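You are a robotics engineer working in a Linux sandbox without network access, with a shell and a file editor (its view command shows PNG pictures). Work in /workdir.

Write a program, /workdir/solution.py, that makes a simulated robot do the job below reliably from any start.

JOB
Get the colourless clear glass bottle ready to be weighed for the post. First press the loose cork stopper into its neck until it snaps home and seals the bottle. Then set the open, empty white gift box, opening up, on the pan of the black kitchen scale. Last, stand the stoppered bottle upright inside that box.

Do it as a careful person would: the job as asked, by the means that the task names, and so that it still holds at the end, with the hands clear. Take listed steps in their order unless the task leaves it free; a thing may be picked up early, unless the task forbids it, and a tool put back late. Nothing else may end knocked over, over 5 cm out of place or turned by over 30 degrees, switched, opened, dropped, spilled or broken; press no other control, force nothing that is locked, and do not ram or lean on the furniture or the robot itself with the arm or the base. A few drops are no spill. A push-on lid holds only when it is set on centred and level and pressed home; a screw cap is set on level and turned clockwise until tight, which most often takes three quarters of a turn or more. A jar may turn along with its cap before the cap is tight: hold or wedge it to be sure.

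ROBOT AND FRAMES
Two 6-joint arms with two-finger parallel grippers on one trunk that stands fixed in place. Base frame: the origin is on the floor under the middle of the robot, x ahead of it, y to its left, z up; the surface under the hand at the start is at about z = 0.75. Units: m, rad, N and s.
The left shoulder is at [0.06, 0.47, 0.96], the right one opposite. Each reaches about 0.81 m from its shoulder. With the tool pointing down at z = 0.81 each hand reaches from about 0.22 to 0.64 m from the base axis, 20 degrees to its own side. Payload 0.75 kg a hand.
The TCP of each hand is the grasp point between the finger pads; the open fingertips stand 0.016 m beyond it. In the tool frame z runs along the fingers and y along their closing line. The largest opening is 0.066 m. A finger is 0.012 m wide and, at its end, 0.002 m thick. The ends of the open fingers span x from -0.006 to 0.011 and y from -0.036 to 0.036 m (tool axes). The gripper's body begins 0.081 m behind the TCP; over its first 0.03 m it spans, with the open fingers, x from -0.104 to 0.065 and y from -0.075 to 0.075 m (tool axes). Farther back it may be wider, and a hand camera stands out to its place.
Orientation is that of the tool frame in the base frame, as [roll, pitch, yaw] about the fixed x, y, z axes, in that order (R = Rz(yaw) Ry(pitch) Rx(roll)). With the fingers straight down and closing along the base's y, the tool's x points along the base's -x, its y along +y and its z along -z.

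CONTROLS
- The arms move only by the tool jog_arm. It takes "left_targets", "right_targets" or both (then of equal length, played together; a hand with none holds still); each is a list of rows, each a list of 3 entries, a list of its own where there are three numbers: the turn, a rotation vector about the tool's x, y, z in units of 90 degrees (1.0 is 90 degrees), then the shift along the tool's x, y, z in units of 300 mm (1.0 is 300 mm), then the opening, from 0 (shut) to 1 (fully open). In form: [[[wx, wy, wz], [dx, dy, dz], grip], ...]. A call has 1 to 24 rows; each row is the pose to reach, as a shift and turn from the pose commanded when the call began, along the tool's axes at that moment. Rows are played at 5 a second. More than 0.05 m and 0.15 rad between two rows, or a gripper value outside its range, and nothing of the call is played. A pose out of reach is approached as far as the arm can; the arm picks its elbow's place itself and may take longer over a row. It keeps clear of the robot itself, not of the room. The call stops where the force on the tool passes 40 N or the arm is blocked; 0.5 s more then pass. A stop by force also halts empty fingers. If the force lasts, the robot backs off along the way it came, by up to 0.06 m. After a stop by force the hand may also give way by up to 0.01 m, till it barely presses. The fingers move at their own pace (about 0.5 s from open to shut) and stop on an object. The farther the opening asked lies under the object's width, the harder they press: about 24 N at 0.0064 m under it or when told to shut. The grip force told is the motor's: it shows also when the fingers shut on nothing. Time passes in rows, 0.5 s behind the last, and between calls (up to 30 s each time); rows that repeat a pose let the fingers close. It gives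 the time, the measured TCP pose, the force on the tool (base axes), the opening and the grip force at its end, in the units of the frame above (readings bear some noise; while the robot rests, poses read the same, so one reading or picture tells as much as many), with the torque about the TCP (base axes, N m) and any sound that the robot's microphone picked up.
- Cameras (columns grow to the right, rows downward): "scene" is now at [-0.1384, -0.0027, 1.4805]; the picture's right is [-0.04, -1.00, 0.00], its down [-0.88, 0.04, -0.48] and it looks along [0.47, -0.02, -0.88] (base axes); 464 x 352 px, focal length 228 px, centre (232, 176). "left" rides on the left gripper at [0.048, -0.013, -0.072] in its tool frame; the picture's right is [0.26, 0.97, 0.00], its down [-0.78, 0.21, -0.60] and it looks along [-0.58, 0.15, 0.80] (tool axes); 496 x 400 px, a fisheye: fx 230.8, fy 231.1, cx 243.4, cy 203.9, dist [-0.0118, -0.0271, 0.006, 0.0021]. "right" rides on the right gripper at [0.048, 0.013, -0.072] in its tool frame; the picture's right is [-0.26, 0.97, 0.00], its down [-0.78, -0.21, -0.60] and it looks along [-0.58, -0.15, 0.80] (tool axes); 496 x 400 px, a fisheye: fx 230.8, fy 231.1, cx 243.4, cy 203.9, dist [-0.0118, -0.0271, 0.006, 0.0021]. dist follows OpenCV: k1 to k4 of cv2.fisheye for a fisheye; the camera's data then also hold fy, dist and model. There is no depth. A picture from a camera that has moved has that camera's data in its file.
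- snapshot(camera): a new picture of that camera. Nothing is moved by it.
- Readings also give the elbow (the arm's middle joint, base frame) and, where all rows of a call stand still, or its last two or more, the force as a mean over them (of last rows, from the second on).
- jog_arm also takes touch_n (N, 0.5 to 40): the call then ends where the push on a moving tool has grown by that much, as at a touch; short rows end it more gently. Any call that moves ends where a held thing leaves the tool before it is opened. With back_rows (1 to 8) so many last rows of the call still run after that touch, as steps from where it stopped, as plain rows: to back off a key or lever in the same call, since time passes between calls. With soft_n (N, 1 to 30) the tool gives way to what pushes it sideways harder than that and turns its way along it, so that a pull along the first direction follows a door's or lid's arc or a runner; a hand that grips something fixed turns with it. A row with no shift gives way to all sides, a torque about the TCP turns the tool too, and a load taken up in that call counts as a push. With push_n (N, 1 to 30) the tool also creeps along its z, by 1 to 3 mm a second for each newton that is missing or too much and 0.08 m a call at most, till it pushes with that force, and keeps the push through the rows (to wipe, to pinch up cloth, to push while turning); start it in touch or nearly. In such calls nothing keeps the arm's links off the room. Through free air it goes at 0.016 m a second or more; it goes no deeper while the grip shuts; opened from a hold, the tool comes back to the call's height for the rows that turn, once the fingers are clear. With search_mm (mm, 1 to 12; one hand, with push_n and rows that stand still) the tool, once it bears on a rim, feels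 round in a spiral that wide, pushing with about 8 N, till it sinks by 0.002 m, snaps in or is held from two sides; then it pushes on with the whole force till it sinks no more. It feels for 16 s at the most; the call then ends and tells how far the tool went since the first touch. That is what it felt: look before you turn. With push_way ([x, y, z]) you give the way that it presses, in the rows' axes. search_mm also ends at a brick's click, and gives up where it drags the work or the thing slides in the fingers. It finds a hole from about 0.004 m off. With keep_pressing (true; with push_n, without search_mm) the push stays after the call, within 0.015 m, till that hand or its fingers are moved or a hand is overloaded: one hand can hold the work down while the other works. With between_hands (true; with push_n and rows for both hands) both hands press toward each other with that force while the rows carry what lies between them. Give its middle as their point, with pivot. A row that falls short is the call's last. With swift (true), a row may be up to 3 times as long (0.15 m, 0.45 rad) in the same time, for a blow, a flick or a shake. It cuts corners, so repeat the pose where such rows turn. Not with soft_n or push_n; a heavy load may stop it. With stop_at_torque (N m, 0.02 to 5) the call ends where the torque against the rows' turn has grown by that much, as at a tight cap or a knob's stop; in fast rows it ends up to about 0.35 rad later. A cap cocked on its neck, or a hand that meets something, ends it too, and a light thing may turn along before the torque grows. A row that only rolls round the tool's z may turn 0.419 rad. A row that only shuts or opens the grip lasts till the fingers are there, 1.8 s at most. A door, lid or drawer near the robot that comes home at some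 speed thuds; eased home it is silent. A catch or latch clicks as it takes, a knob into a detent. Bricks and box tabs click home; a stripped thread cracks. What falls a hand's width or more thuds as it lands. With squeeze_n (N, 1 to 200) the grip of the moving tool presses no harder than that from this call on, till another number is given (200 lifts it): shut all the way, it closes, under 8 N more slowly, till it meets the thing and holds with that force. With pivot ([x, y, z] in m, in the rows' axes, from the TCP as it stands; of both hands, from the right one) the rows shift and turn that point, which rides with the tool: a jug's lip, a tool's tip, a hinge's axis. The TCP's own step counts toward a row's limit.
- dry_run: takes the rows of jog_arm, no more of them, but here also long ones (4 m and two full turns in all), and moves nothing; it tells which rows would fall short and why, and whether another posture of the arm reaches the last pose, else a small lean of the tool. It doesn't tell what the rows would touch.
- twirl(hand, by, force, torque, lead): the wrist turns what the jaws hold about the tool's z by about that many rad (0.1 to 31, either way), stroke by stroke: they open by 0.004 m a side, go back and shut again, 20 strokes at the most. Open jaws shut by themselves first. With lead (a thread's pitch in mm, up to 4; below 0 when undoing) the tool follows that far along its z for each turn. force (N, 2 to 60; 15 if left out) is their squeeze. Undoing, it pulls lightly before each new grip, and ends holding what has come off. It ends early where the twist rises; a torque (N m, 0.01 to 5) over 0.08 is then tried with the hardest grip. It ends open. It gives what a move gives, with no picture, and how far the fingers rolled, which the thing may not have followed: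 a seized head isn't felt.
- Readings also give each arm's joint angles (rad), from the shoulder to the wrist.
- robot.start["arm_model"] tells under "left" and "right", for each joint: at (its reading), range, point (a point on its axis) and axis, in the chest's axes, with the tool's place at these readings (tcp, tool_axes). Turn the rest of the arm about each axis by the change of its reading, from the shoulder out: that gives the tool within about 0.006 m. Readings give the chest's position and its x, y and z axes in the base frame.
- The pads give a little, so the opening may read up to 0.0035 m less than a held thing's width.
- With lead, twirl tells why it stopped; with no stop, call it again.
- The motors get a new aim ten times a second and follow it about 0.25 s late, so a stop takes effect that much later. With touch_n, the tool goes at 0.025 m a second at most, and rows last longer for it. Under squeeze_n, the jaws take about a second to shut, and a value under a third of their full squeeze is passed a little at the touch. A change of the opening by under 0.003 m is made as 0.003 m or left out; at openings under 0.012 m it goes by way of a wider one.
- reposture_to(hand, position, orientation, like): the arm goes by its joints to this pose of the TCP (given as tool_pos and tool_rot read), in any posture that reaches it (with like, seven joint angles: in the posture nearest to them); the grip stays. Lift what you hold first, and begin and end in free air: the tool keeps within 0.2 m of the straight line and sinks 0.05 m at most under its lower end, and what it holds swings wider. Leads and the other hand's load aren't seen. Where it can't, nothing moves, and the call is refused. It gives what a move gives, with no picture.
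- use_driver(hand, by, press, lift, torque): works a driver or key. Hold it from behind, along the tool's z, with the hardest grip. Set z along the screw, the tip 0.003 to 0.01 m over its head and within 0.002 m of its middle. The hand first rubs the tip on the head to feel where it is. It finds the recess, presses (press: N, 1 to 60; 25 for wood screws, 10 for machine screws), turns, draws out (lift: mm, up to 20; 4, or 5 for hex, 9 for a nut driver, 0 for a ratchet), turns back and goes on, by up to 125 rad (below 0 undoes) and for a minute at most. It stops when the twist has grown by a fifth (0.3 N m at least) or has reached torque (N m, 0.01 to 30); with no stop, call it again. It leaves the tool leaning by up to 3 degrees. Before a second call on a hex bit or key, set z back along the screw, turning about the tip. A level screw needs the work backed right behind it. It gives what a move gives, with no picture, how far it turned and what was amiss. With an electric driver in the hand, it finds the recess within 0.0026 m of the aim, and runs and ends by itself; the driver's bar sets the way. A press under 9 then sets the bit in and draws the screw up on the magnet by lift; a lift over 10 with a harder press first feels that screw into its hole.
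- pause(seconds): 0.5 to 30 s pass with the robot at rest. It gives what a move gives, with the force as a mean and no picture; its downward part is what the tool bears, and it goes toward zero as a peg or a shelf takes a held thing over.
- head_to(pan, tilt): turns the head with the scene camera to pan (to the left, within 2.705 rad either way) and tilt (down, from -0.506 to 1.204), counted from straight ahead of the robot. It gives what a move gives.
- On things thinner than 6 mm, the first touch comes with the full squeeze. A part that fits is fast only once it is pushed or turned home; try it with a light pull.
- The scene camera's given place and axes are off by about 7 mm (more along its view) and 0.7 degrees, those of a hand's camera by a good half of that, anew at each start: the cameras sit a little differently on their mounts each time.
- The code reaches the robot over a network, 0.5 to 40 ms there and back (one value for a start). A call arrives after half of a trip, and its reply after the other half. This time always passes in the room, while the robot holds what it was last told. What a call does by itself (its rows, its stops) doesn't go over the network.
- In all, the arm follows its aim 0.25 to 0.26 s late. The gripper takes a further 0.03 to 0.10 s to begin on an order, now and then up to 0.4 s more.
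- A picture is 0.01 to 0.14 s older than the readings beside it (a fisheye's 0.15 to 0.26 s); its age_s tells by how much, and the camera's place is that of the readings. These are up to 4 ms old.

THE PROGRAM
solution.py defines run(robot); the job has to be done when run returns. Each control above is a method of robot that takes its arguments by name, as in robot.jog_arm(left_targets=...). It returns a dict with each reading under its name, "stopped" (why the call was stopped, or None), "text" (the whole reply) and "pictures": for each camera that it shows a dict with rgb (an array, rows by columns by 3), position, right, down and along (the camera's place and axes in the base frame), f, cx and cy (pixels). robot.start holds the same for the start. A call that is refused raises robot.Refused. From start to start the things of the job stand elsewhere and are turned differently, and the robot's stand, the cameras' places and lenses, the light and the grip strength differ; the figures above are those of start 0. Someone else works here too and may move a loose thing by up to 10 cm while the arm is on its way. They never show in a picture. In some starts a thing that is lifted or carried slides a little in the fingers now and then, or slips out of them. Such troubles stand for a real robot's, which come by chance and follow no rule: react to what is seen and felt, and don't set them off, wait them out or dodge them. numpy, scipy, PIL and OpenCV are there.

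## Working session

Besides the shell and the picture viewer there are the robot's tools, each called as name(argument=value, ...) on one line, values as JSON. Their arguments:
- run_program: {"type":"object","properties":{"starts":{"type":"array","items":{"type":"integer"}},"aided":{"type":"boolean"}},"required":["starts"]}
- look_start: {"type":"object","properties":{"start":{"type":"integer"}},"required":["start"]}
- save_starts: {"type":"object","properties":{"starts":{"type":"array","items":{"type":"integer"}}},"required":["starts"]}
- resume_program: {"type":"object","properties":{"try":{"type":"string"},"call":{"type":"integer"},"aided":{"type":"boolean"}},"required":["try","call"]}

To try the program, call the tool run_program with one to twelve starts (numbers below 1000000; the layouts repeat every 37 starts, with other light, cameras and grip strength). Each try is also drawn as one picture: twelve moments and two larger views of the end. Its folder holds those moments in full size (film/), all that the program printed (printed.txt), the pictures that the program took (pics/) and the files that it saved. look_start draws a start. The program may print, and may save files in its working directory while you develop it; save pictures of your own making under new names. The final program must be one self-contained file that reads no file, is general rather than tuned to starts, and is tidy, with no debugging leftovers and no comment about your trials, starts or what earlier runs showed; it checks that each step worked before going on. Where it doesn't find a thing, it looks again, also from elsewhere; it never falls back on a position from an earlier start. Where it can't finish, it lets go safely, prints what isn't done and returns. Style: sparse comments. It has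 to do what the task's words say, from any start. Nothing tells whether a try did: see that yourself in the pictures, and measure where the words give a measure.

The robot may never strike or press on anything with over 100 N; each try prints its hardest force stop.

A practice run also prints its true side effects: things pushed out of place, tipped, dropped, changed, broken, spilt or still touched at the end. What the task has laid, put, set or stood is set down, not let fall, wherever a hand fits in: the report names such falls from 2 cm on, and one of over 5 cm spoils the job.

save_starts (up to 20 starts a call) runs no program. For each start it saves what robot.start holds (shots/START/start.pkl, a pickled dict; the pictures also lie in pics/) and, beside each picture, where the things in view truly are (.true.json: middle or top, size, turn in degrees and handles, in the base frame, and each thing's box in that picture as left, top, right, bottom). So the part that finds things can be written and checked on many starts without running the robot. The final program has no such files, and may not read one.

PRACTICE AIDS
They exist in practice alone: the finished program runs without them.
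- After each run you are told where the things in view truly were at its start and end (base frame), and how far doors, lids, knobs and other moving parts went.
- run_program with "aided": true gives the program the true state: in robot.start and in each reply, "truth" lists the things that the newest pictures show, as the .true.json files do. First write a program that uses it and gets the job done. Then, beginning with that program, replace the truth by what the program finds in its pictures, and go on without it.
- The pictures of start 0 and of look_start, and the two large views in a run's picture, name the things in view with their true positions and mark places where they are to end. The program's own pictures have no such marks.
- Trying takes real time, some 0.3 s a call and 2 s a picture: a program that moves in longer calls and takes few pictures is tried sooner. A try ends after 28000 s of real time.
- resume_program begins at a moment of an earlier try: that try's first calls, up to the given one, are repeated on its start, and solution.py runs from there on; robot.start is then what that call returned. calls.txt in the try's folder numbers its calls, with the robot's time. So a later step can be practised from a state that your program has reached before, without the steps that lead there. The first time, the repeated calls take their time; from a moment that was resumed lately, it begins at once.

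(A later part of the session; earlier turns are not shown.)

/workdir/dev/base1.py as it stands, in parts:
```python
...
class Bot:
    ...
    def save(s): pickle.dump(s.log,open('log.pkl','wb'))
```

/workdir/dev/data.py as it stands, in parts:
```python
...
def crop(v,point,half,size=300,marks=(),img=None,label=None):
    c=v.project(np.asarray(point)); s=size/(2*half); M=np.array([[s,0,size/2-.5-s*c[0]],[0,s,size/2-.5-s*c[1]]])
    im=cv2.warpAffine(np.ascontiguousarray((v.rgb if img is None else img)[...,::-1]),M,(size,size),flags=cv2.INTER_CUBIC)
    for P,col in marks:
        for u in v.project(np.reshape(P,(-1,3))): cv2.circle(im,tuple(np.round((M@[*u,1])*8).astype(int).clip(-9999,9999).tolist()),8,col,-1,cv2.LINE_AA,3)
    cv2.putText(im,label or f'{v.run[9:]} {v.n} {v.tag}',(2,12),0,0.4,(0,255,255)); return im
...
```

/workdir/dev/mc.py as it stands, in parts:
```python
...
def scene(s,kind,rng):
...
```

View /tmp/ends028.png

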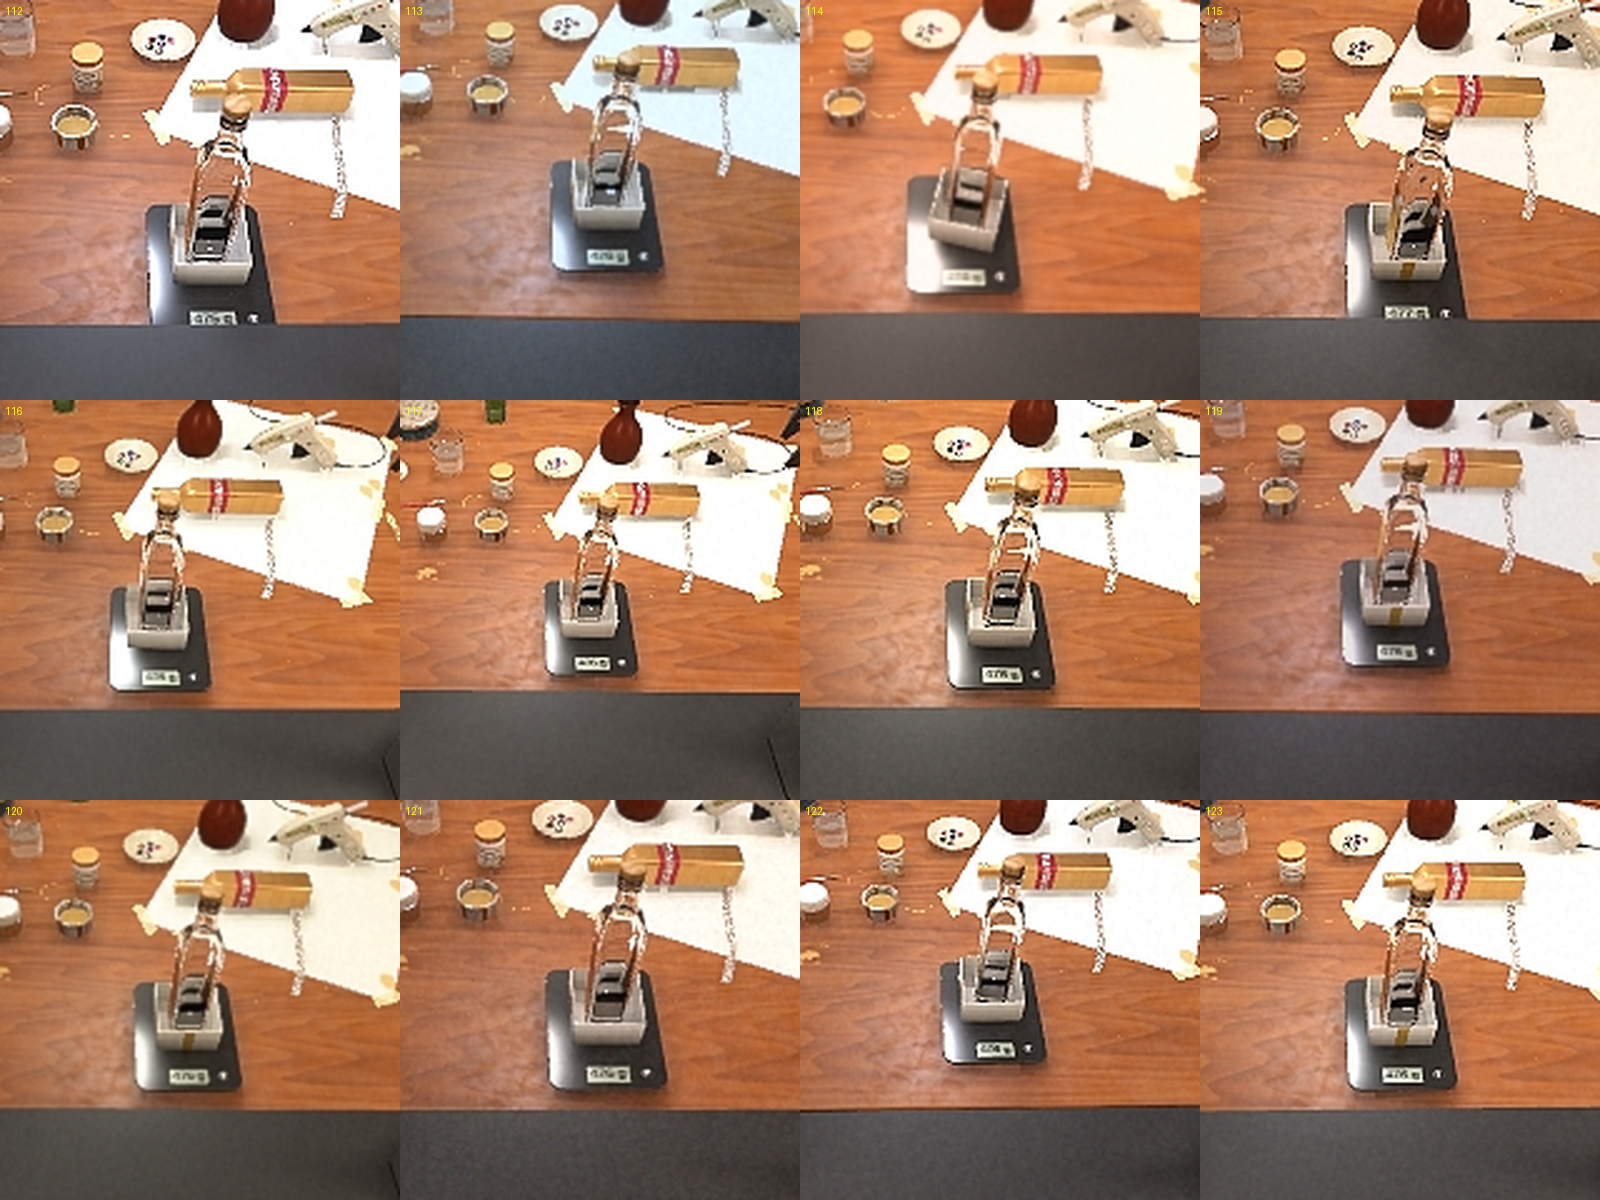

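```bash
cd /workdir && for s in 116 120 121; do echo == $s; ls runs/028_start$s/pics | grep scene.png | tr '\n' ' '; echo; done
python3 - <<'E'
from PIL import Image, ImageDraw
import glob,os
for s in (116,121,120):
    fs=sorted(glob.glob(f'runs/028_start{s}/pics/*scene.png'))
    n=len(fs)
    c=6
    W=Image.new('RGB',(c*260,((n+c-1)//c)*260))
    for i,f in enumerate(fs):
        im=Image.open(f).convert('RGB').crop((140,90,300,250)).resize((260,260),Image.LANCZOS)
        ImageDraw.Draw(im).text((5,5),os.path.basename(f)[:3],fill=(255,255,0))
        W.paste(im,((i%c)*260,(i//c)*260))
    W.save(f'/tmp/sc{s}.png')
E
```

```text
== 116
000_scene.png 062_scene.png 067_scene.png 072_scene.png 089_scene.png 157_scene.png 169_scene.png 173_scene.png 236_scene.png 242_scene.png 258_scene.png 262_scene.png 328_scene.png 333_scene.png 345_scene.png 349_scene.png 362_scene.png 373_scene.png 380_scene.png 385_scene.png 390_scene.png 398_scene.png 432_scene.png 
== 120
000_scene.png 062_scene.png 067_scene.png 072_scene.png 089_scene.png 257_scene.png 314_scene.png 353_scene.png 364_scene.png 368_scene.png 376_scene.png 394_scene.png 401_scene.png 407_scene.png 414_scene.png 427_scene.png 450_scene.png 
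== 121
000_scene.png 062_scene.png 067_scene.png 072_scene.png 096_scene.png 173_scene.png 183_scene.png 187_scene.png 197_scene.png 214_scene.png 222_scene.png 283_scene.png 289_scene.png 301_scene.png 305_scene.png 315_scene.png 332_scene.png 340_scene.png 350_scene.png 354_scene.png 365_scene.png 379_scene.png 386_scene.png 391_scene.png 395_scene.png 455_scene.png 459_scene.png 466_scene.png 474_scene.png 489_scene.png 516_scene.png 
```

View /tmp/sc116.png

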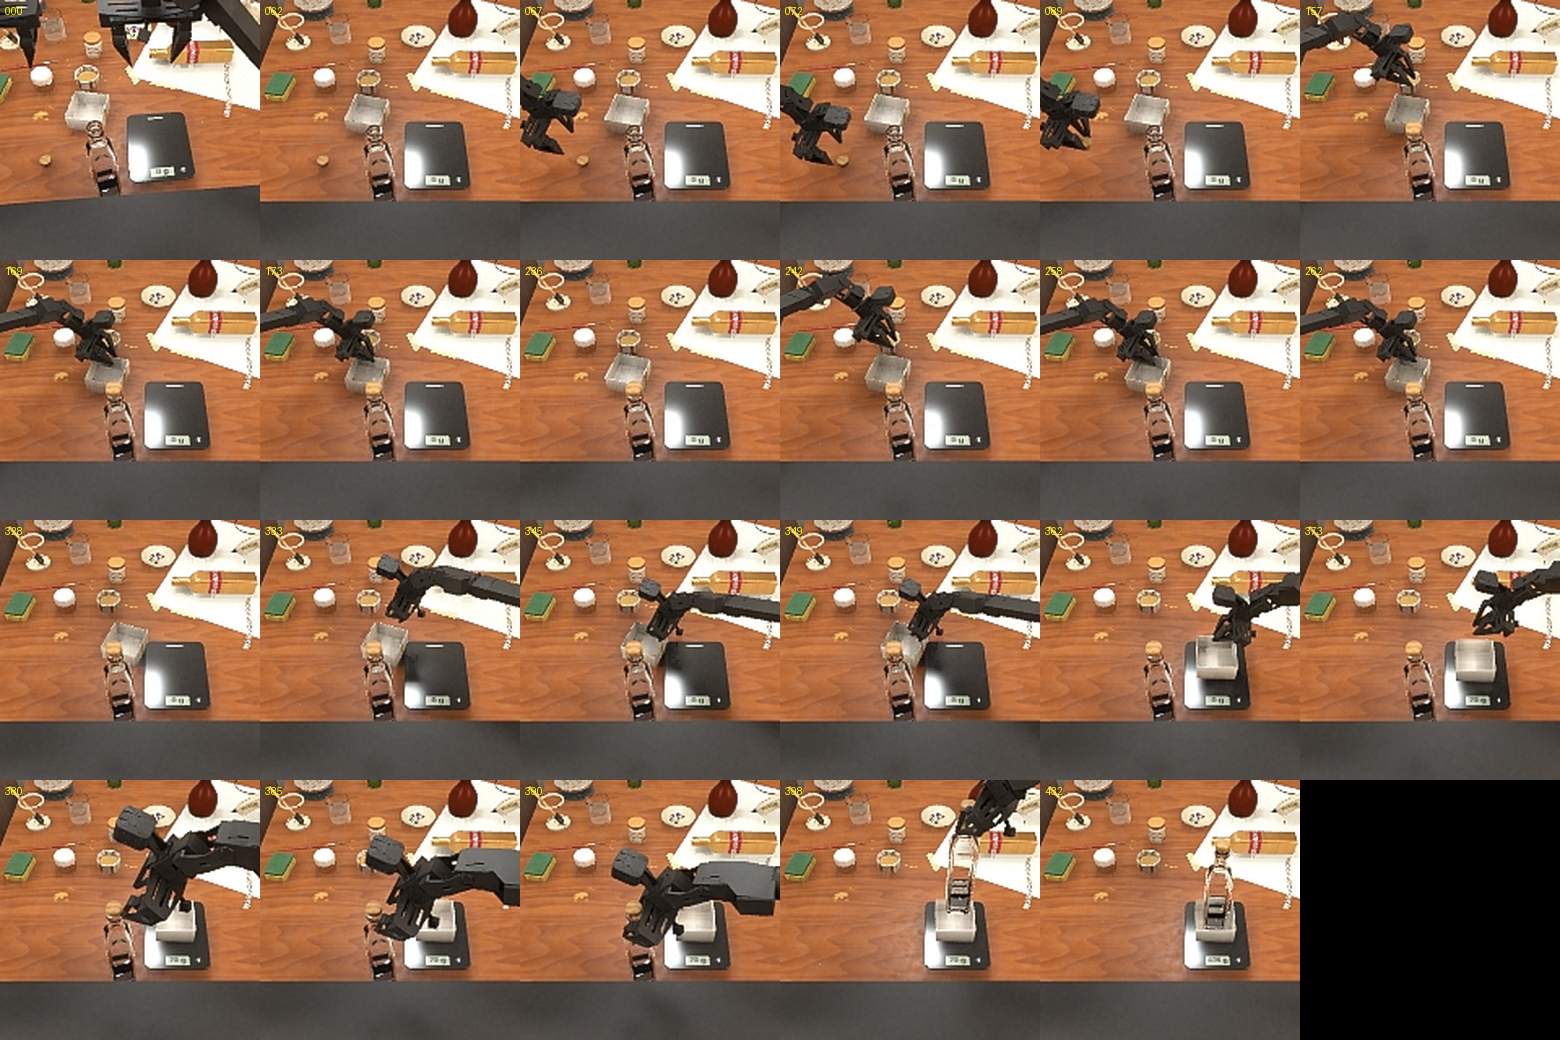

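View /tmp/sc121.png

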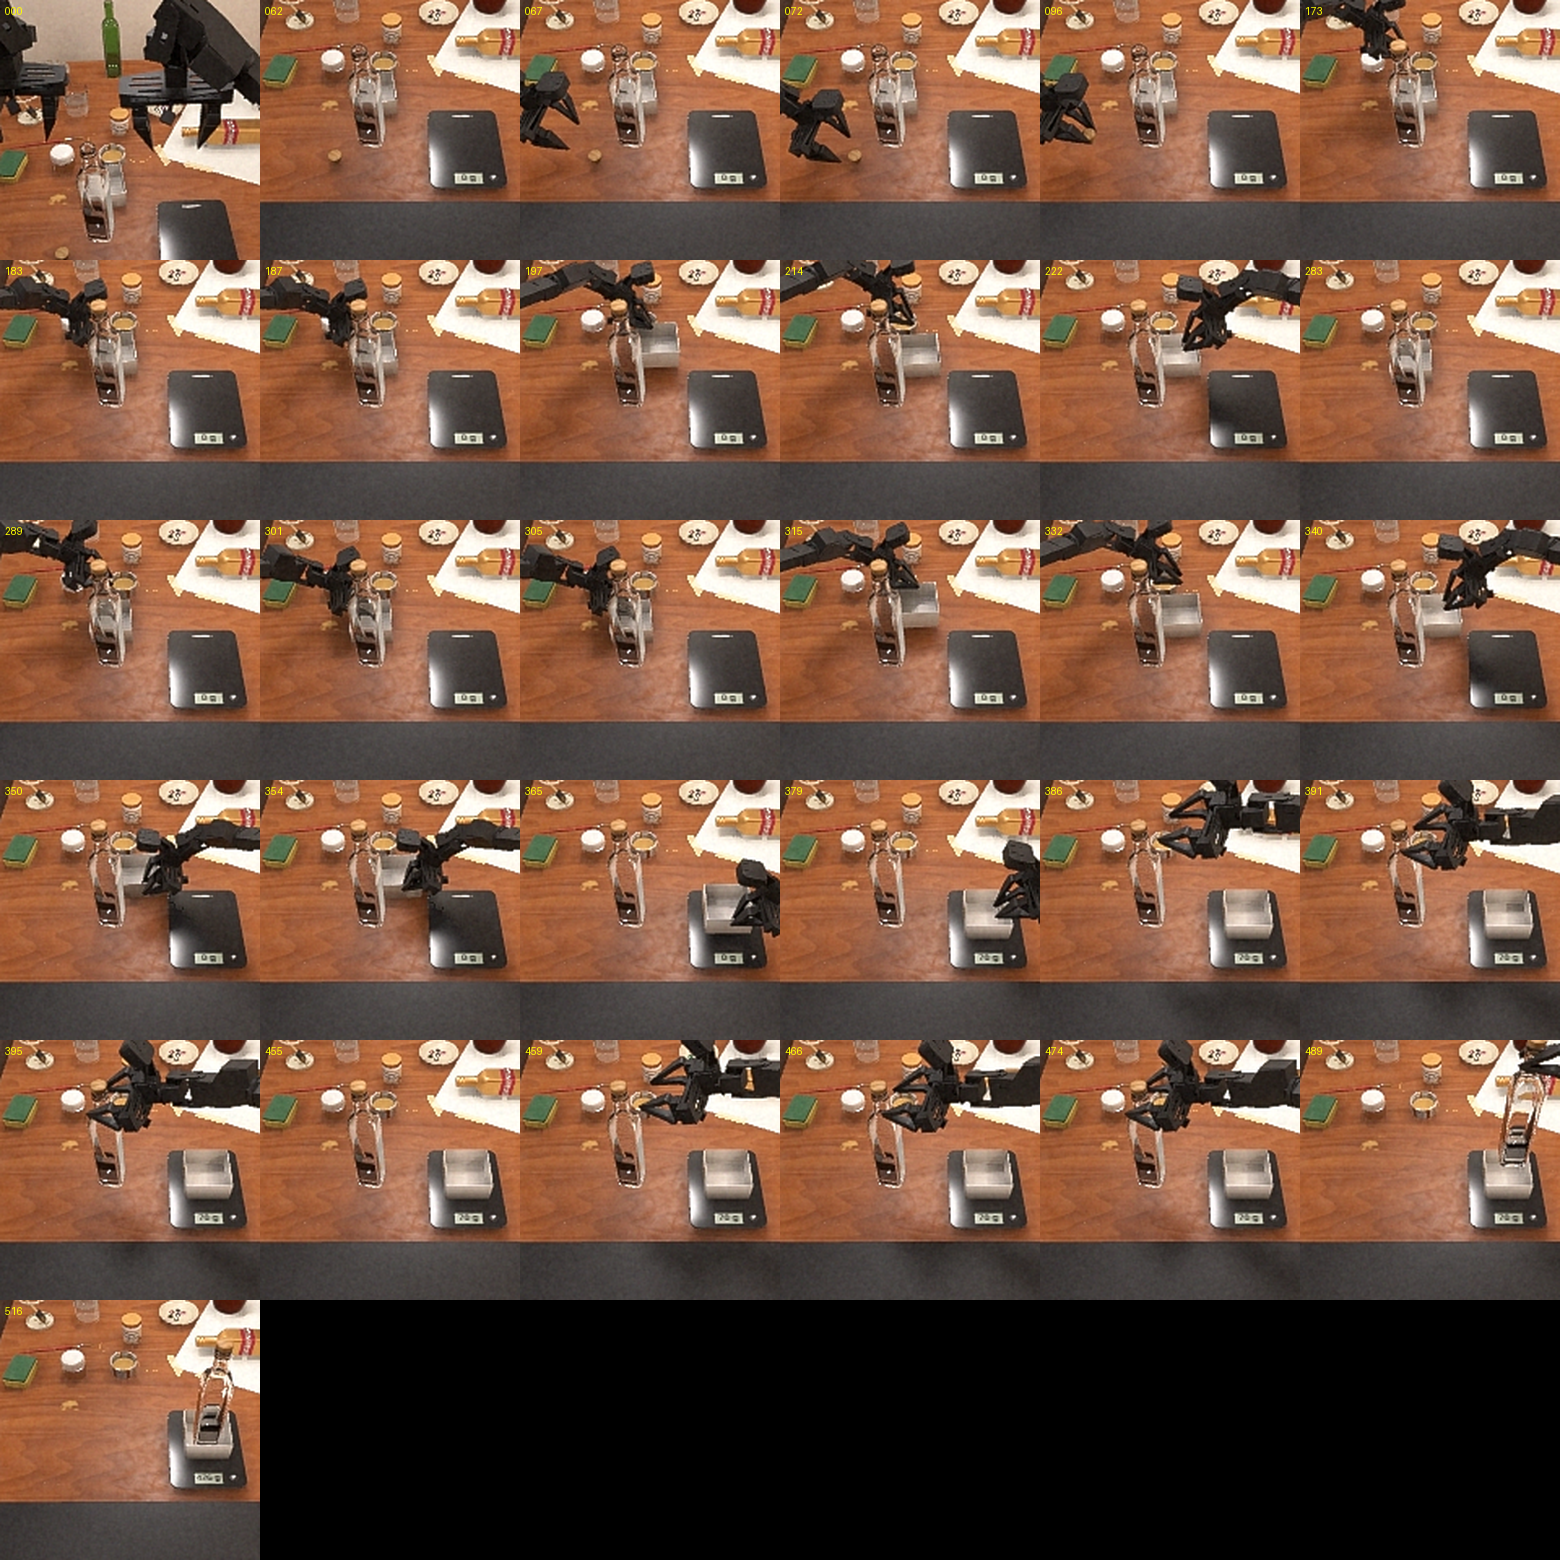

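View /tmp/sc120.png

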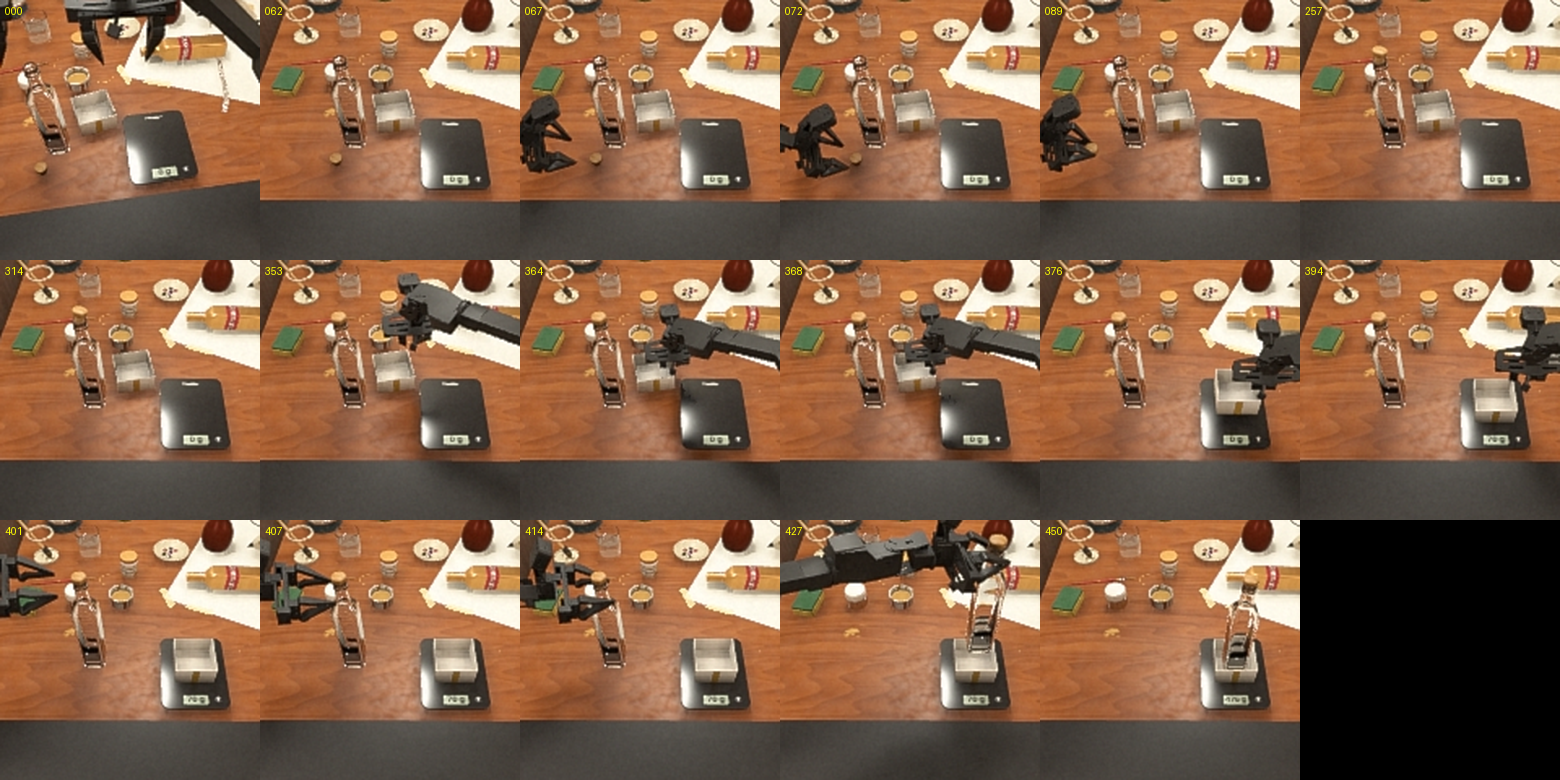

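```bash
cd /workdir && wc -l src/* && grep -n "def " src/60_job.py
```

```text
  168 src/10_geometry.py
  168 src/20_views.py
  271 src/30_things.py
  282 src/40_motion.py
  146 src/50_plans.py
  382 src/60_job.py
 1417 total
4:    def __init__(self, robot):
12:    def pan(self):
15:    def mouth(self):
18:    def held_cork(self):
21:    def posts(self):
24:    def box_on_pan(self):
27:    def bottle_in_box(self):
30:    def next_step(self):
41:    def undone(self):
46:    def look_around(self, swing):
59:    def expect(self, name, outline, views, least=FOUND, **spread):
67:    def follow(self, name, outline, views, least, **spread):
75:    def onlookers(self):
78:    def mind_bottle(self):
81:    def take(self, name, width, squeeze=200):
88:    def carry(self, pose):
95:    def release(self, opening):
100:    def put_back(self):
118:    def withdraw(self):
134:    def planned(self, name, planner):
148:    def pick_cork(self):
165:    def sight_cork(self, view, least=FOUND):
175:    def hover(self, height, aside=0.0, tilt=None):
183:    def sight_neck(self):
205:    def try_neck(self, farther):
225:    def insert_cork(self):
242:    def press_cork(self):
274:    def move_box(self):
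304:    def move_bottle(self, plan):
329:    def raise_bottle(self):
338:    def box_bottle(self):
342:    def inspect(self):
349:    def work(self):
361:    def retreat(self, keep_cork=True):
374:def run(robot):
```

```bash
cd /workdir && sed -n 75,330p runs/028_start120/calls.txt | awk '{printf "%s:%s:%s  ", $1,$2,substr($4,1,3)} END {print ""}'; ls runs/028_start120/pics | grep left.png | tr '\n' ' '
```

```text
75:123.5:sna  76:123.6:sna  77:129.3:jog  78:130.4:pau  79:130.4:sna  80:133.7:jog  81:134.7:pau  82:134.7:sna  83:136.8:jog  84:137.9:pau  85:137.9:sna  86:139.8:jog  87:140.9:pau  88:140.9:sna  89:143.1:jog  90:144.4:jog  91:145.7:jog  92:147.0:jog  93:148.4:jog  94:149.7:jog  95:151.0:jog  96:152.3:jog  97:153.7:jog  98:154.4:jog  99:155.2:jog  100:155.9:jog  101:156.8:jog  102:157.5:jog  103:158.2:jog  104:158.9:jog  105:159.6:jog  106:160.3:jog  107:161.1:jog  108:162.1:pau  109:162.1:sna  110:163.9:jog  111:165.2:jog  112:165.9:jog  113:166.7:jog  114:168.0:jog  115:169.1:jog  116:170.5:jog  117:171.6:pau  118:171.6:sna  119:173.8:jog  120:174.8:pau  121:174.8:sna  122:176.7:jog  123:177.6:jog  124:178.9:jog  125:180.3:jog  126:181.6:jog  127:182.9:jog  128:184.2:jog  129:184.9:jog  130:185.6:jog  131:186.3:jog  132:187.1:jog  133:187.8:jog  134:188.5:jog  135:189.2:jog  136:189.8:jog  137:190.6:rep  138:191.3:jog  139:192.0:jog  140:192.7:jog  141:193.4:jog  142:194.1:jog  143:194.9:jog  144:196.2:jog  145:197.5:jog  146:198.8:jog  147:200.1:jog  148:200.8:jog  149:201.6:jog  150:202.3:jog  151:203.0:jog  152:203.7:jog  153:204.4:jog  154:205.3:jog  155:206.0:rep  156:206.7:jog  157:207.4:jog  158:208.2:jog  159:208.9:jog  160:209.6:jog  161:210.9:jog  162:212.2:jog  163:213.5:jog  164:214.8:jog  165:215.6:jog  166:216.3:jog  167:217.0:jog  168:217.7:jog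  169:218.4:jog  170:219.1:jog  171:219.9:jog  172:220.7:rep  173:221.4:jog  174:222.1:jog  175:222.8:jog  176:223.5:jog  177:224.2:jog  178:225.0:jog  179:226.2:jog  180:227.7:jog  181:229.9:jog  182:231.7:jog  183:232.7:pau  184:232.7:sna  185:234.6:jog  186:235.6:pau  187:235.6:sna  188:237.5:jog  189:238.5:pau  190:238.5:sna  191:244.0:jog  192:245.7:jog  193:246.7:pau  194:246.7:sna  195:252.3:jog  196:253.2:jog  197:254.2:pau  198:254.2:sna  199:257.5:jog  200:258.5:pau  201:258.5:sna  202:260.4:jog  203:261.4:pau  204:261.4:sna  205:263.3:jog  206:264.3:pau  207:264.3:sna  208:266.2:jog  209:267.2:pau  210:267.2:sna  211:269.1:jog  212:270.1:pau  213:270.1:sna  214:275.7:jog  215:277.5:jog  216:278.5:pau  217:278.5:sna  218:284.0:jog  219:284.9:jog  220:285.9:pau  221:285.9:sna  222:289.2:jog  223:290.2:pau  224:290.2:sna  225:292.1:jog  226:293.1:pau  227:293.1:sna  228:293.2:sna  229:308.5:jog  230:309.6:pau  231:309.6:sna  232:310.4:jog  233:311.5:jog  234:313.5:jog  235:315.7:jog  236:316.7:pau  237:316.7:sna  238:318.6:jog  239:319.6:pau  240:319.6:sna  241:321.5:jog  242:322.5:pau  243:322.5:sna  244:328.0:jog  245:329.7:jog  246:330.7:pau  247:330.8:sna  248:336.3:jog  249:337.2:jog  250:338.2:pau  251:338.2:sna  252:341.3:jog  253:342.3:pau  254:342.3:sna  255:344.2:jog  256:345.2:pau  257:345.2:sna  258:347.5:jog  259:348.5:pau  260:348.6:sna  261:350.4:jog  262:351.5:pau  263:351.5:sna  264:353.4:jog  265:354.4:pau  266:354.4:sna  267:359.9:jog  268:361.6:jog  269:362.6:pau  270:362.6:sna  271:368.1:jog  272:369.0:jog  273:370.0:pau  274:370.0:sna  275:373.1:jog  276:374.1:pau  277:374.1:sna  278:375.9:jog  279:376.9:pau  280:377.0:sna  281:377.0:sna  282:390.9:jog  283:392.9:jog  284:393.9:pau  285:393.9:sna  286:396.0:jog  287:397.0:pau  288:397.0:sna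  289:398.7:jog  290:399.6:jog  291:400.9:jog  292:402.2:jog  293:403.5:jog  294:404.2:jog  295:405.0:jog  296:405.7:jog  297:406.4:jog  298:407.1:jog  299:407.8:jog  300:408.5:jog  301:409.3:jog  302:410.0:jog  303:410.7:jog  304:411.4:jog  305:412.5:jog  306:413.2:jog  307:413.9:jog  308:414.7:jog  309:415.4:jog  310:416.1:jog  311:417.0:jog  312:418.5:jog  313:420.8:jog  314:422.1:jog  315:425.5:jog  316:426.5:pau  317:426.5:sna  318:426.7:sna  319:426.8:sna  320:428.4:jog  321:429.1:jog  322:430.1:pau  323:430.1:sna  324:431.4:jog  325:432.1:jog  326:432.8:jog  327:433.8:pau  328:433.9:sna  329:434.0:sna  330:434.0:sna  
000_left.png 009_left.png 012_left.png 016_left.png 021_left.png 026_left.png 030_left.png 033_left.png 066_left.png 071_left.png 076_left.png 082_left.png 094_left.png 097_left.png 101_left.png 104_left.png 128_left.png 138_left.png 141_left.png 209_left.png 213_left.png 216_left.png 220_left.png 225_left.png 228_left.png 231_left.png 261_left.png 267_left.png 270_left.png 273_left.png 278_left.png 282_left.png 285_left.png 288_left.png 318_left.png 322_left.png 354_left.png 365_left.png 369_left.png 377_left.png 395_left.png 400_left.png 406_left.png 446_left.png 449_left.png 
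```

```bash
cd /workdir && cmp solution.py keep/solution_027.py && echo same && cat src/60_job.py
```

```text
same
class Job:
    """What is known of the things, and the steps that move them."""

    def __init__(self, robot):
        self.rig = Rig(robot)
        self.scale = self.box = self.bottle = self.cork = self.clutter = None
        self.corked = self.sealed = self.finished = False
        self.hand, self.load, self.trail = HANDS[0], None, []
        self.cork_in_hand = None
        self.doubt, self.false_alarms = None, []

    def pan(self):
        return shifted(self.scale, PAN_OFFSET * self.scale[:3, 0] + SCALE_HEIGHT * Z)

    def mouth(self):
        return self.bottle[:3, 3] + BOTTLE_HEIGHT * Z

    def held_cork(self):
        return self.rig.tool(self.hand) @ self.cork_in_hand

    def posts(self):
        return [] if self.box is None else bottle_posts(self.bottle) + box_posts(self.box)

    def box_on_pan(self):
        return self.box is not None and gap(self.box, self.pan())[0] < 0.016 and self.box[2, 2] > 0.99

    def bottle_in_box(self):
        return self.box is not None and gap(self.bottle, self.box)[0] < 0.025

    def next_step(self):
        if self.load == "cork":
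            return self.insert_cork
        if lies(self.bottle):
            return self.raise_bottle
        if not self.sealed:
            return self.press_cork if self.cork is None else self.pick_cork
        if self.bottle_in_box():
            return self.inspect
        return self.box_bottle if self.box_on_pan() else self.move_box

    def undone(self):
        steps = {"the cork is not pressed home": self.sealed, "the box is not on the pan": self.box_on_pan(),
                 "the bottle was not seen standing in the box": self.finished}
        return [step for step, done in steps.items() if not done]

    def look_around(self, swing):
        views = self.rig.survey(swing)
        if not self.rig.free:
            self.rig.calibrate(views)
        box = find_box(views)
        found = {"scale": find_scale(views, self.scale), "box": box, "bottle": find_bottle(views, box, self.bottle),
                 "cork": None if self.load or self.corked else find_cork(views)}
        for name, pose in found.items():
            if self.doubt and self.doubt[0] == name and pose is not None and gap(getattr(self, name), pose)[0] < 0.005:
                self.false_alarms.append(self.doubt)
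            setattr(self, name, pose)
        self.clutter, self.doubt = find_clutter(views, box), None

    def expect(self, name, outline, views, least=FOUND, **spread):
        """Make sure that a thing is still in its place; a check that proved too strict is eased."""
        pose, score = fit(outline, getattr(self, name), views, **spread)
        if score < least * 0.7 ** self.false_alarms.count((name, outline)):
            self.doubt = name, outline
            raise Trouble(f"the {name} is not where it was")
        return pose

    def follow(self, name, outline, views, least, **spread):
        """Look at a thing with the working hand, and refine its pose by all views of this approach."""
        views.append(self.rig.look(self.hand))
        pose = self.expect(name, outline, views[-1:], least, **spread)
        if gap(pose, getattr(self, name))[0] > 0.006:
            del views[:-1]
        setattr(self, name, fit(outline, pose, views, **spread)[0])

    def onlookers(self):
        return [self.rig.look(camera) for camera in ("scene", OTHER[self.hand])]

    def mind_bottle(self):
        self.expect("bottle", bottle_outline, self.onlookers())

    def take(self, name, width, squeeze=200):
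        self.rig.grip(self.hand, 0.0, squeeze)
        if not max(0.001, width - 0.005) < self.rig.width(self.hand) < width + 0.004:
            raise Trouble(f"the fingers missed the {name}")
        self.load, self.trail = name, [self.rig.tool(self.hand)]
        self.rig.sag[self.hand] = BOTTLE_SAG if name == "bottle" else 0.0

    def carry(self, pose):
        width = self.rig.width(self.hand)
        self.rig.reach(self.hand, pose, within=0.01)
        self.trail.append(pose)
        if self.rig.width(self.hand) < max(0.001, width - 0.003):
            raise Trouble(f"the {self.load} slipped")

    def release(self, opening):
        self.load, self.rig.sag[self.hand] = None, 0.0
        self.rig.relax(self.hand)
        self.rig.grip(self.hand, opening)

    def put_back(self):
        """Set the load, if it is still in the fingers, down where it was taken."""
        rig, hand = self.rig, self.hand
        if self.load and rig.width(hand) > 0.001:
            rig.lift(hand, 0.005)
            if self.load == "cork":
                rig.rise(hand, self.posts())
                rig.travel(hand, self.trail[-1], self.posts())
            for pose in self.trail[:0:-1]:
                rig.reach(hand, pose, within=0.01)
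                self.trail.pop()
            for slide in (0.03, 0.0):
                if rig.land(hand, shifted(self.trail[0], slide * Z), 0.025, 0.01) > -0.007:
                    break
        elif self.load == "bottle":
            self.bottle = upright(rig.tool(hand), 0.0, TABLE)
        self.load = None

    def withdraw(self):
        """Get both hands clear; only the cork stays in the fingers."""
        rig, hand = self.rig, self.hand
        if self.load != "cork" or rig.width(hand) < 0.001:
            self.put_back()
            if rig.opening[hand] == 0:
                self.release(min(FULL_OPENING, rig.width(hand) + PINCH_OPENING))
        rig.rise(hand, self.posts())
        if not self.load:
            rig.grip(hand, FULL_OPENING)
        for hand in (hand, OTHER[hand]):
            try:
                rig.park(hand, ANYTHING)
            except Trouble:
                rig.park(hand, self.posts())

    def planned(self, name, planner):
        """The plan for the bottle's present place. Where there is none, the bottle is set aside to make room."""
        plan = planner(self.bottle)
        if plan:
            return plan
        spots = free_spots(self.clutter, self.pan(), 0.05)
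        room = np.min([gap(spots, thing)[0] for thing in (self.box, self.cork) if thing is not None], axis=0)
        cost = np.where(room > 0.14, gap(spots, self.bottle)[0] - 2 * np.minimum(room, 0.2), np.inf)
        for spot, in itertools.islice(cheapest(zip(cost, spots)), 0, 60, 4):
            if plan_bottle(self.bottle, spot, self.box) and planner(spot):
                self.move_bottle(plan_bottle(self.bottle, spot, self.box))
                break
        raise Trouble(f"neither hand could get at the {name}")

    def pick_cork(self):
        self.hand, grasp = self.planned("cork", lambda bottle: plan_cork(self.cork, bottle, self.box))
        rig, hand, views = self.rig, self.hand, []
        rig.travel(hand, backed(self.cork @ grasp, 0.08), self.posts())
        for distance in (0.04, 0.003):
            self.follow("cork", cork_outline, views, 0.55)
            self.mind_bottle()
            rig.glide(hand, backed(self.cork @ grasp, distance))
        self.follow("cork", cork_outline, views, 0.55)
        rig.settle(hand, ORIGIN, (self.cork @ grasp)[:3, 3])
        self.follow("cork", cork_outline, views, 0.55)
        self.take("cork", 2 * HEAD_RADIUS)
        self.cork, self.cork_in_hand = None, np.linalg.inv(grasp)
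        rig.lift(hand, 0.005)
        self.carry(backed(rig.tool(hand), 0.08))
        self.mind_bottle()

    def sight_cork(self, view, least=FOUND):
        """Measure how the cork sits in the fingers, where it may have slid or swivelled; tells whether it is seen."""
        turns = turn_y(np.linspace(-0.5, 0.5, 5))
        places = [shifted(self.held_cork() @ swivel, slide * Z)
                  for swivel in make_pose(turns, HEAD_MIDDLE - turns @ HEAD_MIDDLE) for slide in (0, -0.005, -0.01)]
        cork = best_fit(cork_outline, places, [view], least, lean=0.1, masked=False)
        if cork is not None:
            self.cork_in_hand = np.linalg.inv(self.rig.tool(self.hand)) @ cork
        return cork is not None

    def hover(self, height, aside=0.0, tilt=None):
        """The tool's pose that holds the cork this high over the neck, upright unless a tilt is given."""
        x, y, z = self.cork_in_hand[:3, 2]
        rotation = over_neck(self.hand, self.bottle, 0.0, tilt or np.arctan2(-x, -z), aside)[:3, :3]
        if tilt is None:
            rotation = turn(np.cross(rotation @ [x, y, z], Z)) @ rotation
        return make_pose(rotation, self.mouth() + height * Z - rotation @ self.cork_in_hand[:3, 3])

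    def sight_neck(self):
        """The last view tells in which direction the neck lies, all of them together how far."""
        rig, hand, views = self.rig, self.hand, []
        aslant = [self.hover(0.045, aside, 0.95) for aside in (-0.55, 0.55)]
        for pose in [pose for pose in aslant if clearance(hand, pose, []) > 0]:
            rig.travel(hand, pose, self.posts())
            self.follow("bottle", neck_outline, views, FOUND)
        for height, move in ((0.045, functools.partial(rig.travel, posts=self.posts())), (0.024, rig.glide)):
            if clearance(hand, self.hover(height), [], slack=0.06) < 0:
                self.put_back()
                raise Trouble("the cork has turned in the fingers")
            move(hand, self.hover(height))
            self.follow("bottle", neck_outline, views, FOUND)
            seen = self.sight_cork(views[-1])
        seat = transform(self.cork_in_hand, HEAD_MIDDLE)[0] - PAD_MIDDLE + CORK_GRIP_DEPTH * Z
        if not seen or length(seat[::2]) > 0.007:
            self.put_back()
            raise Trouble("the cork does not sit well in the fingers")
        offset = (fit(neck_outline, self.bottle, views[-1:], shift=0.001, rise=0.001)[0] - self.bottle)[:3, 3]
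        ray = unit(self.mouth() - views[-1].pose[:3, 3])
        self.bottle = shifted(self.bottle, offset - ray * (offset @ ray))

    def try_neck(self, farther):
        """Lower the cork; tells whether it went in rather than landing on the rim."""
        rig, hand, tip = self.rig, self.hand, self.cork_in_hand[:3, 3]
        rig.glide(hand, self.hover(0.01))
        aim = self.mouth() + turn_z(outward(hand, self.bottle)) @ ([farther, 0, 0] - CREEP)
        way = rig.levers(hand, tip)[:, 1]
        rig.settle(hand, tip, aim + 0.005 * way / way[2], 0.0006)
        with contextlib.suppress(Trouble):
            rig.sink(hand, rig.miss(hand, tip, aim)[1] + 0.007)
        rig.steady(hand)
        view = rig.look(hand)
        collar, score = fit(collar_outline, self.bottle, [view], masked=False)
        if score < 0.55:
            self.mind_bottle()
        _, unmoved = fit(cork_outline, self.held_cork(), [view], shift=0.001, rise=0.001, lean=0.04, masked=False)
        self.sight_cork(view, max(FOUND, unmoved + 0.2))
        cork = self.held_cork()
        cocked = cork[2, 2] < 0.95 and length(transform(cork, HEAD_MIDDLE)[0, :2] - collar[:2, 3]) > 0.003
        return cork[2, 3] < aim[2] - 0.003 and not cocked

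    def insert_cork(self):
        """A cork that has gone in is always let go, as it would lift the bottle along."""
        rig, hand = self.rig, self.hand
        for farther in (0.0, 0.0005, -0.001, 0.0012) * 2:
            self.sight_neck()
            if self.try_neck(farther):
                break
            rig.lift(hand, 0.03)
        else:
            self.put_back()
            raise Trouble("the cork does not go into the neck")
        self.corked = True
        self.release(0.038)
        rig.lift(hand, 0.012)
        rig.grip(hand, FULL_OPENING)
        rig.glide(hand, shifted(rig.tool(hand), 0.03 * Z))

    def press_cork(self):
        self.hand, tilt = self.planned("cork", plan_press)
        rig, hand, views = self.rig, self.hand, []
        rig.park(OTHER[hand], self.posts())
        rig.travel(hand, over_neck(hand, self.bottle, 0.07, max(tilt, 0.35)), self.posts())
        self.follow("bottle", corked_outline, views, 0.55, rise=0.008)
        rig.glide(hand, over_neck(hand, self.bottle, 0.05, tilt))
        self.follow("bottle", corked_outline, views, 0.55, rise=0.004)
        self.corked = shows_cork(views[-1], self.bottle)
        if not self.corked:
            raise Trouble("the cork was not found")
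        rig.grip(hand, 0.012)
        tip, top = PAD_MIDDLE + FINGERTIPS[0, 2] * Z, self.mouth() + CORK_HEAD * Z
        deepest = 0.009 + max(0.0, self.bottle[2, 3] - TABLE)  # a loose cork may stand proud
        rig.glide(hand, over_neck(hand, self.bottle, CORK_HEAD + 0.009, tilt, depth=-tip[2]))
        for stride in (0.005, 0.009, 0.013):
            rig.settle(hand, tip, top + 0.006 * Z)
            rig.heard = ""
            with contextlib.suppress(Trouble):
                for drop in [0.003] * 5 + [stride] * int(0.04 / stride):
                    aside = 0.7 * (top - transform(rig.tool(hand), tip)[0])[:2]
                    rig.bend(hand, np.linalg.solve(rig.levers(hand, tip), [*aside, -drop]))
                    if "snap" in rig.heard or length(aside) > 0.006 or rig.miss(hand, tip, top)[1] < -deepest:
                        break
            rig.relax(hand)
            rig.lift(hand, 0.008)
            if "snap" in rig.heard:
                self.sealed, self.bottle = True, upright(self.bottle, yaw_of(self.bottle), TABLE)
                self.withdraw()
                return
        raise Trouble("the cork did not snap home")

    def move_box(self):
        pan = self.pan()
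        self.hand, grasp, way = self.planned("box", lambda bottle: plan_box(self.box, pan, bottle, self.clutter)
                                             or plan_relay(self.box, pan, bottle, self.clutter))
        rig, hand, views = self.rig, self.hand, []
        rig.grip(hand, PINCH_OPENING)
        rig.travel(hand, shifted(self.box @ grasp, 0.08 * Z), self.posts())
        self.follow("box", box_outline, views, 0.6, yaw=0.04)
        self.mind_bottle()
        rig.reach(hand, shifted(self.box @ grasp, 0.033 * Z))
        self.follow("box", box_outline, views, 0.6, yaw=0.04)
        rig.reach(hand, self.box @ grasp)
        rig.steady(hand)
        self.expect("box", box_outline, [rig.look(hand), *self.onlookers()], 0.6, yaw=0.04)
        self.take("box", BOX_WALL, squeeze=12)
        self.mind_bottle()
        grasp = np.linalg.inv(self.box) @ rig.tool(hand)
        rig.lift(hand, 0.005)
        for pose in way:
            self.carry(pose @ grasp)
        self.expect("scale", scale_outline, [rig.look(hand), *self.onlookers()], yaw=0.02)
        self.box = upright(way[-1], yaw_of(way[-1]), pan[2, 3] if gap(way[-1], pan)[0] < 0.05 else TABLE)
        rig.land(hand, self.box @ grasp, 0.015, 0.01)
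        self.release(PINCH_OPENING)
        rig.glide(hand, shifted(rig.tool(hand), 0.07 * Z))
        self.follow("box", box_outline, [], 0.6, shift=0.005, yaw=0.05)
        self.mind_bottle()
        rig.park(hand, self.posts())
        rig.grip(hand, FULL_OPENING)

    def move_bottle(self, plan):
        self.hand, grasp, (*way, end) = plan
        rig, hand, views = self.rig, self.hand, []
        outline = corked_outline if self.corked else bottle_outline
        rig.travel(hand, shifted(backed(self.bottle @ grasp, 0.07), 0.02 * Z), self.posts())
        for distance, within in ((0.04, 0.006), (0.0, 0.002)):
            self.follow("bottle", outline, views, FOUND, rise=0.006 if lies(self.bottle) else 0.002)
            self.mind_bottle()
            rig.reach(hand, backed(self.bottle @ grasp, distance), within)
        self.mind_bottle()
        self.take("bottle", 2 * HEAD_RADIUS)
        grasp = np.linalg.inv(self.bottle) @ rig.tool(hand)
        rig.lift(hand, 0.005)
        for pose in way:
            self.carry(pose @ grasp)
        self.expect("box", box_outline, self.onlookers(), 0.6, yaw=0.04)
        if rig.land(hand, shifted(end @ grasp, 0.05 * Z), 0.025, 0.01) > -0.007:
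            raise Trouble("the bottle met something on its way down")
        rig.land(hand, end @ grasp, 0.018, 0.012)
        self.bottle = end
        self.release(FULL_OPENING)
        rig.glide(hand, backed(rig.tool(hand), 0.08))
        self.follow("bottle", outline, [], FOUND, shift=0.005)
        rig.park(hand, self.posts())

    def raise_bottle(self):
        spots = free_spots(self.clutter, self.pan(), 0.05)
        cost = np.where(gap(spots, self.box)[0] > 0.14, gap(spots, self.bottle)[0] + gap(spots, self.pan())[0], np.inf)
        plans = (plan_bottle(self.bottle, spot, self.box) for spot, in itertools.islice(cheapest(zip(cost, spots)), 20))
        plan = next(filter(None, plans), None)
        if plan is None:
            raise Trouble("neither hand can stand the bottle up")
        self.move_bottle(plan)

    def box_bottle(self):
        floor = shifted(self.box, BOX_WALL * Z)
        self.move_bottle(self.planned("bottle", lambda bottle: plan_bottle(bottle, floor, self.box)))

    def inspect(self):
        views = [self.rig.look(self.hand), *self.onlookers()]
        self.scale = self.expect("scale", scale_outline, views, yaw=0.02)
        self.box = self.expect("box", box_outline, views, yaw=0.04)
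        self.bottle = self.expect("bottle", boxed_outline, views, yaw=0.25)
        self.finished = self.bottle_in_box()

    def work(self):
        for swing in (0, 0, 15, 25) * 3:
            try:
                self.retreat()
                self.look_around(swing)
                for _ in range(9):
                    self.next_step()()
                    if self.finished:
                        return
            except Trouble as trouble:
                print(f"Looking again: {trouble}.")

    def retreat(self, keep_cork=True):
        """Withdraw; a load that cannot be brought back to its place is set down right below."""
        for _ in range(3):
            with contextlib.suppress(Trouble):
                if not keep_cork:
                    self.put_back()
                return self.withdraw()
        if self.load:
            self.load = None
            self.rig.sink(self.hand, 0.4)
        return self.withdraw()


def run(robot):
    job = Job(robot)
    job.work()
    if job.undone():
        with contextlib.suppress(Trouble):
            job.retreat(keep_cork=False)
        print("Not done: " + "; ".join(job.undone()) + ".")
    else:
        print("Done: the corked bottle stands in the box on the scale.")
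```

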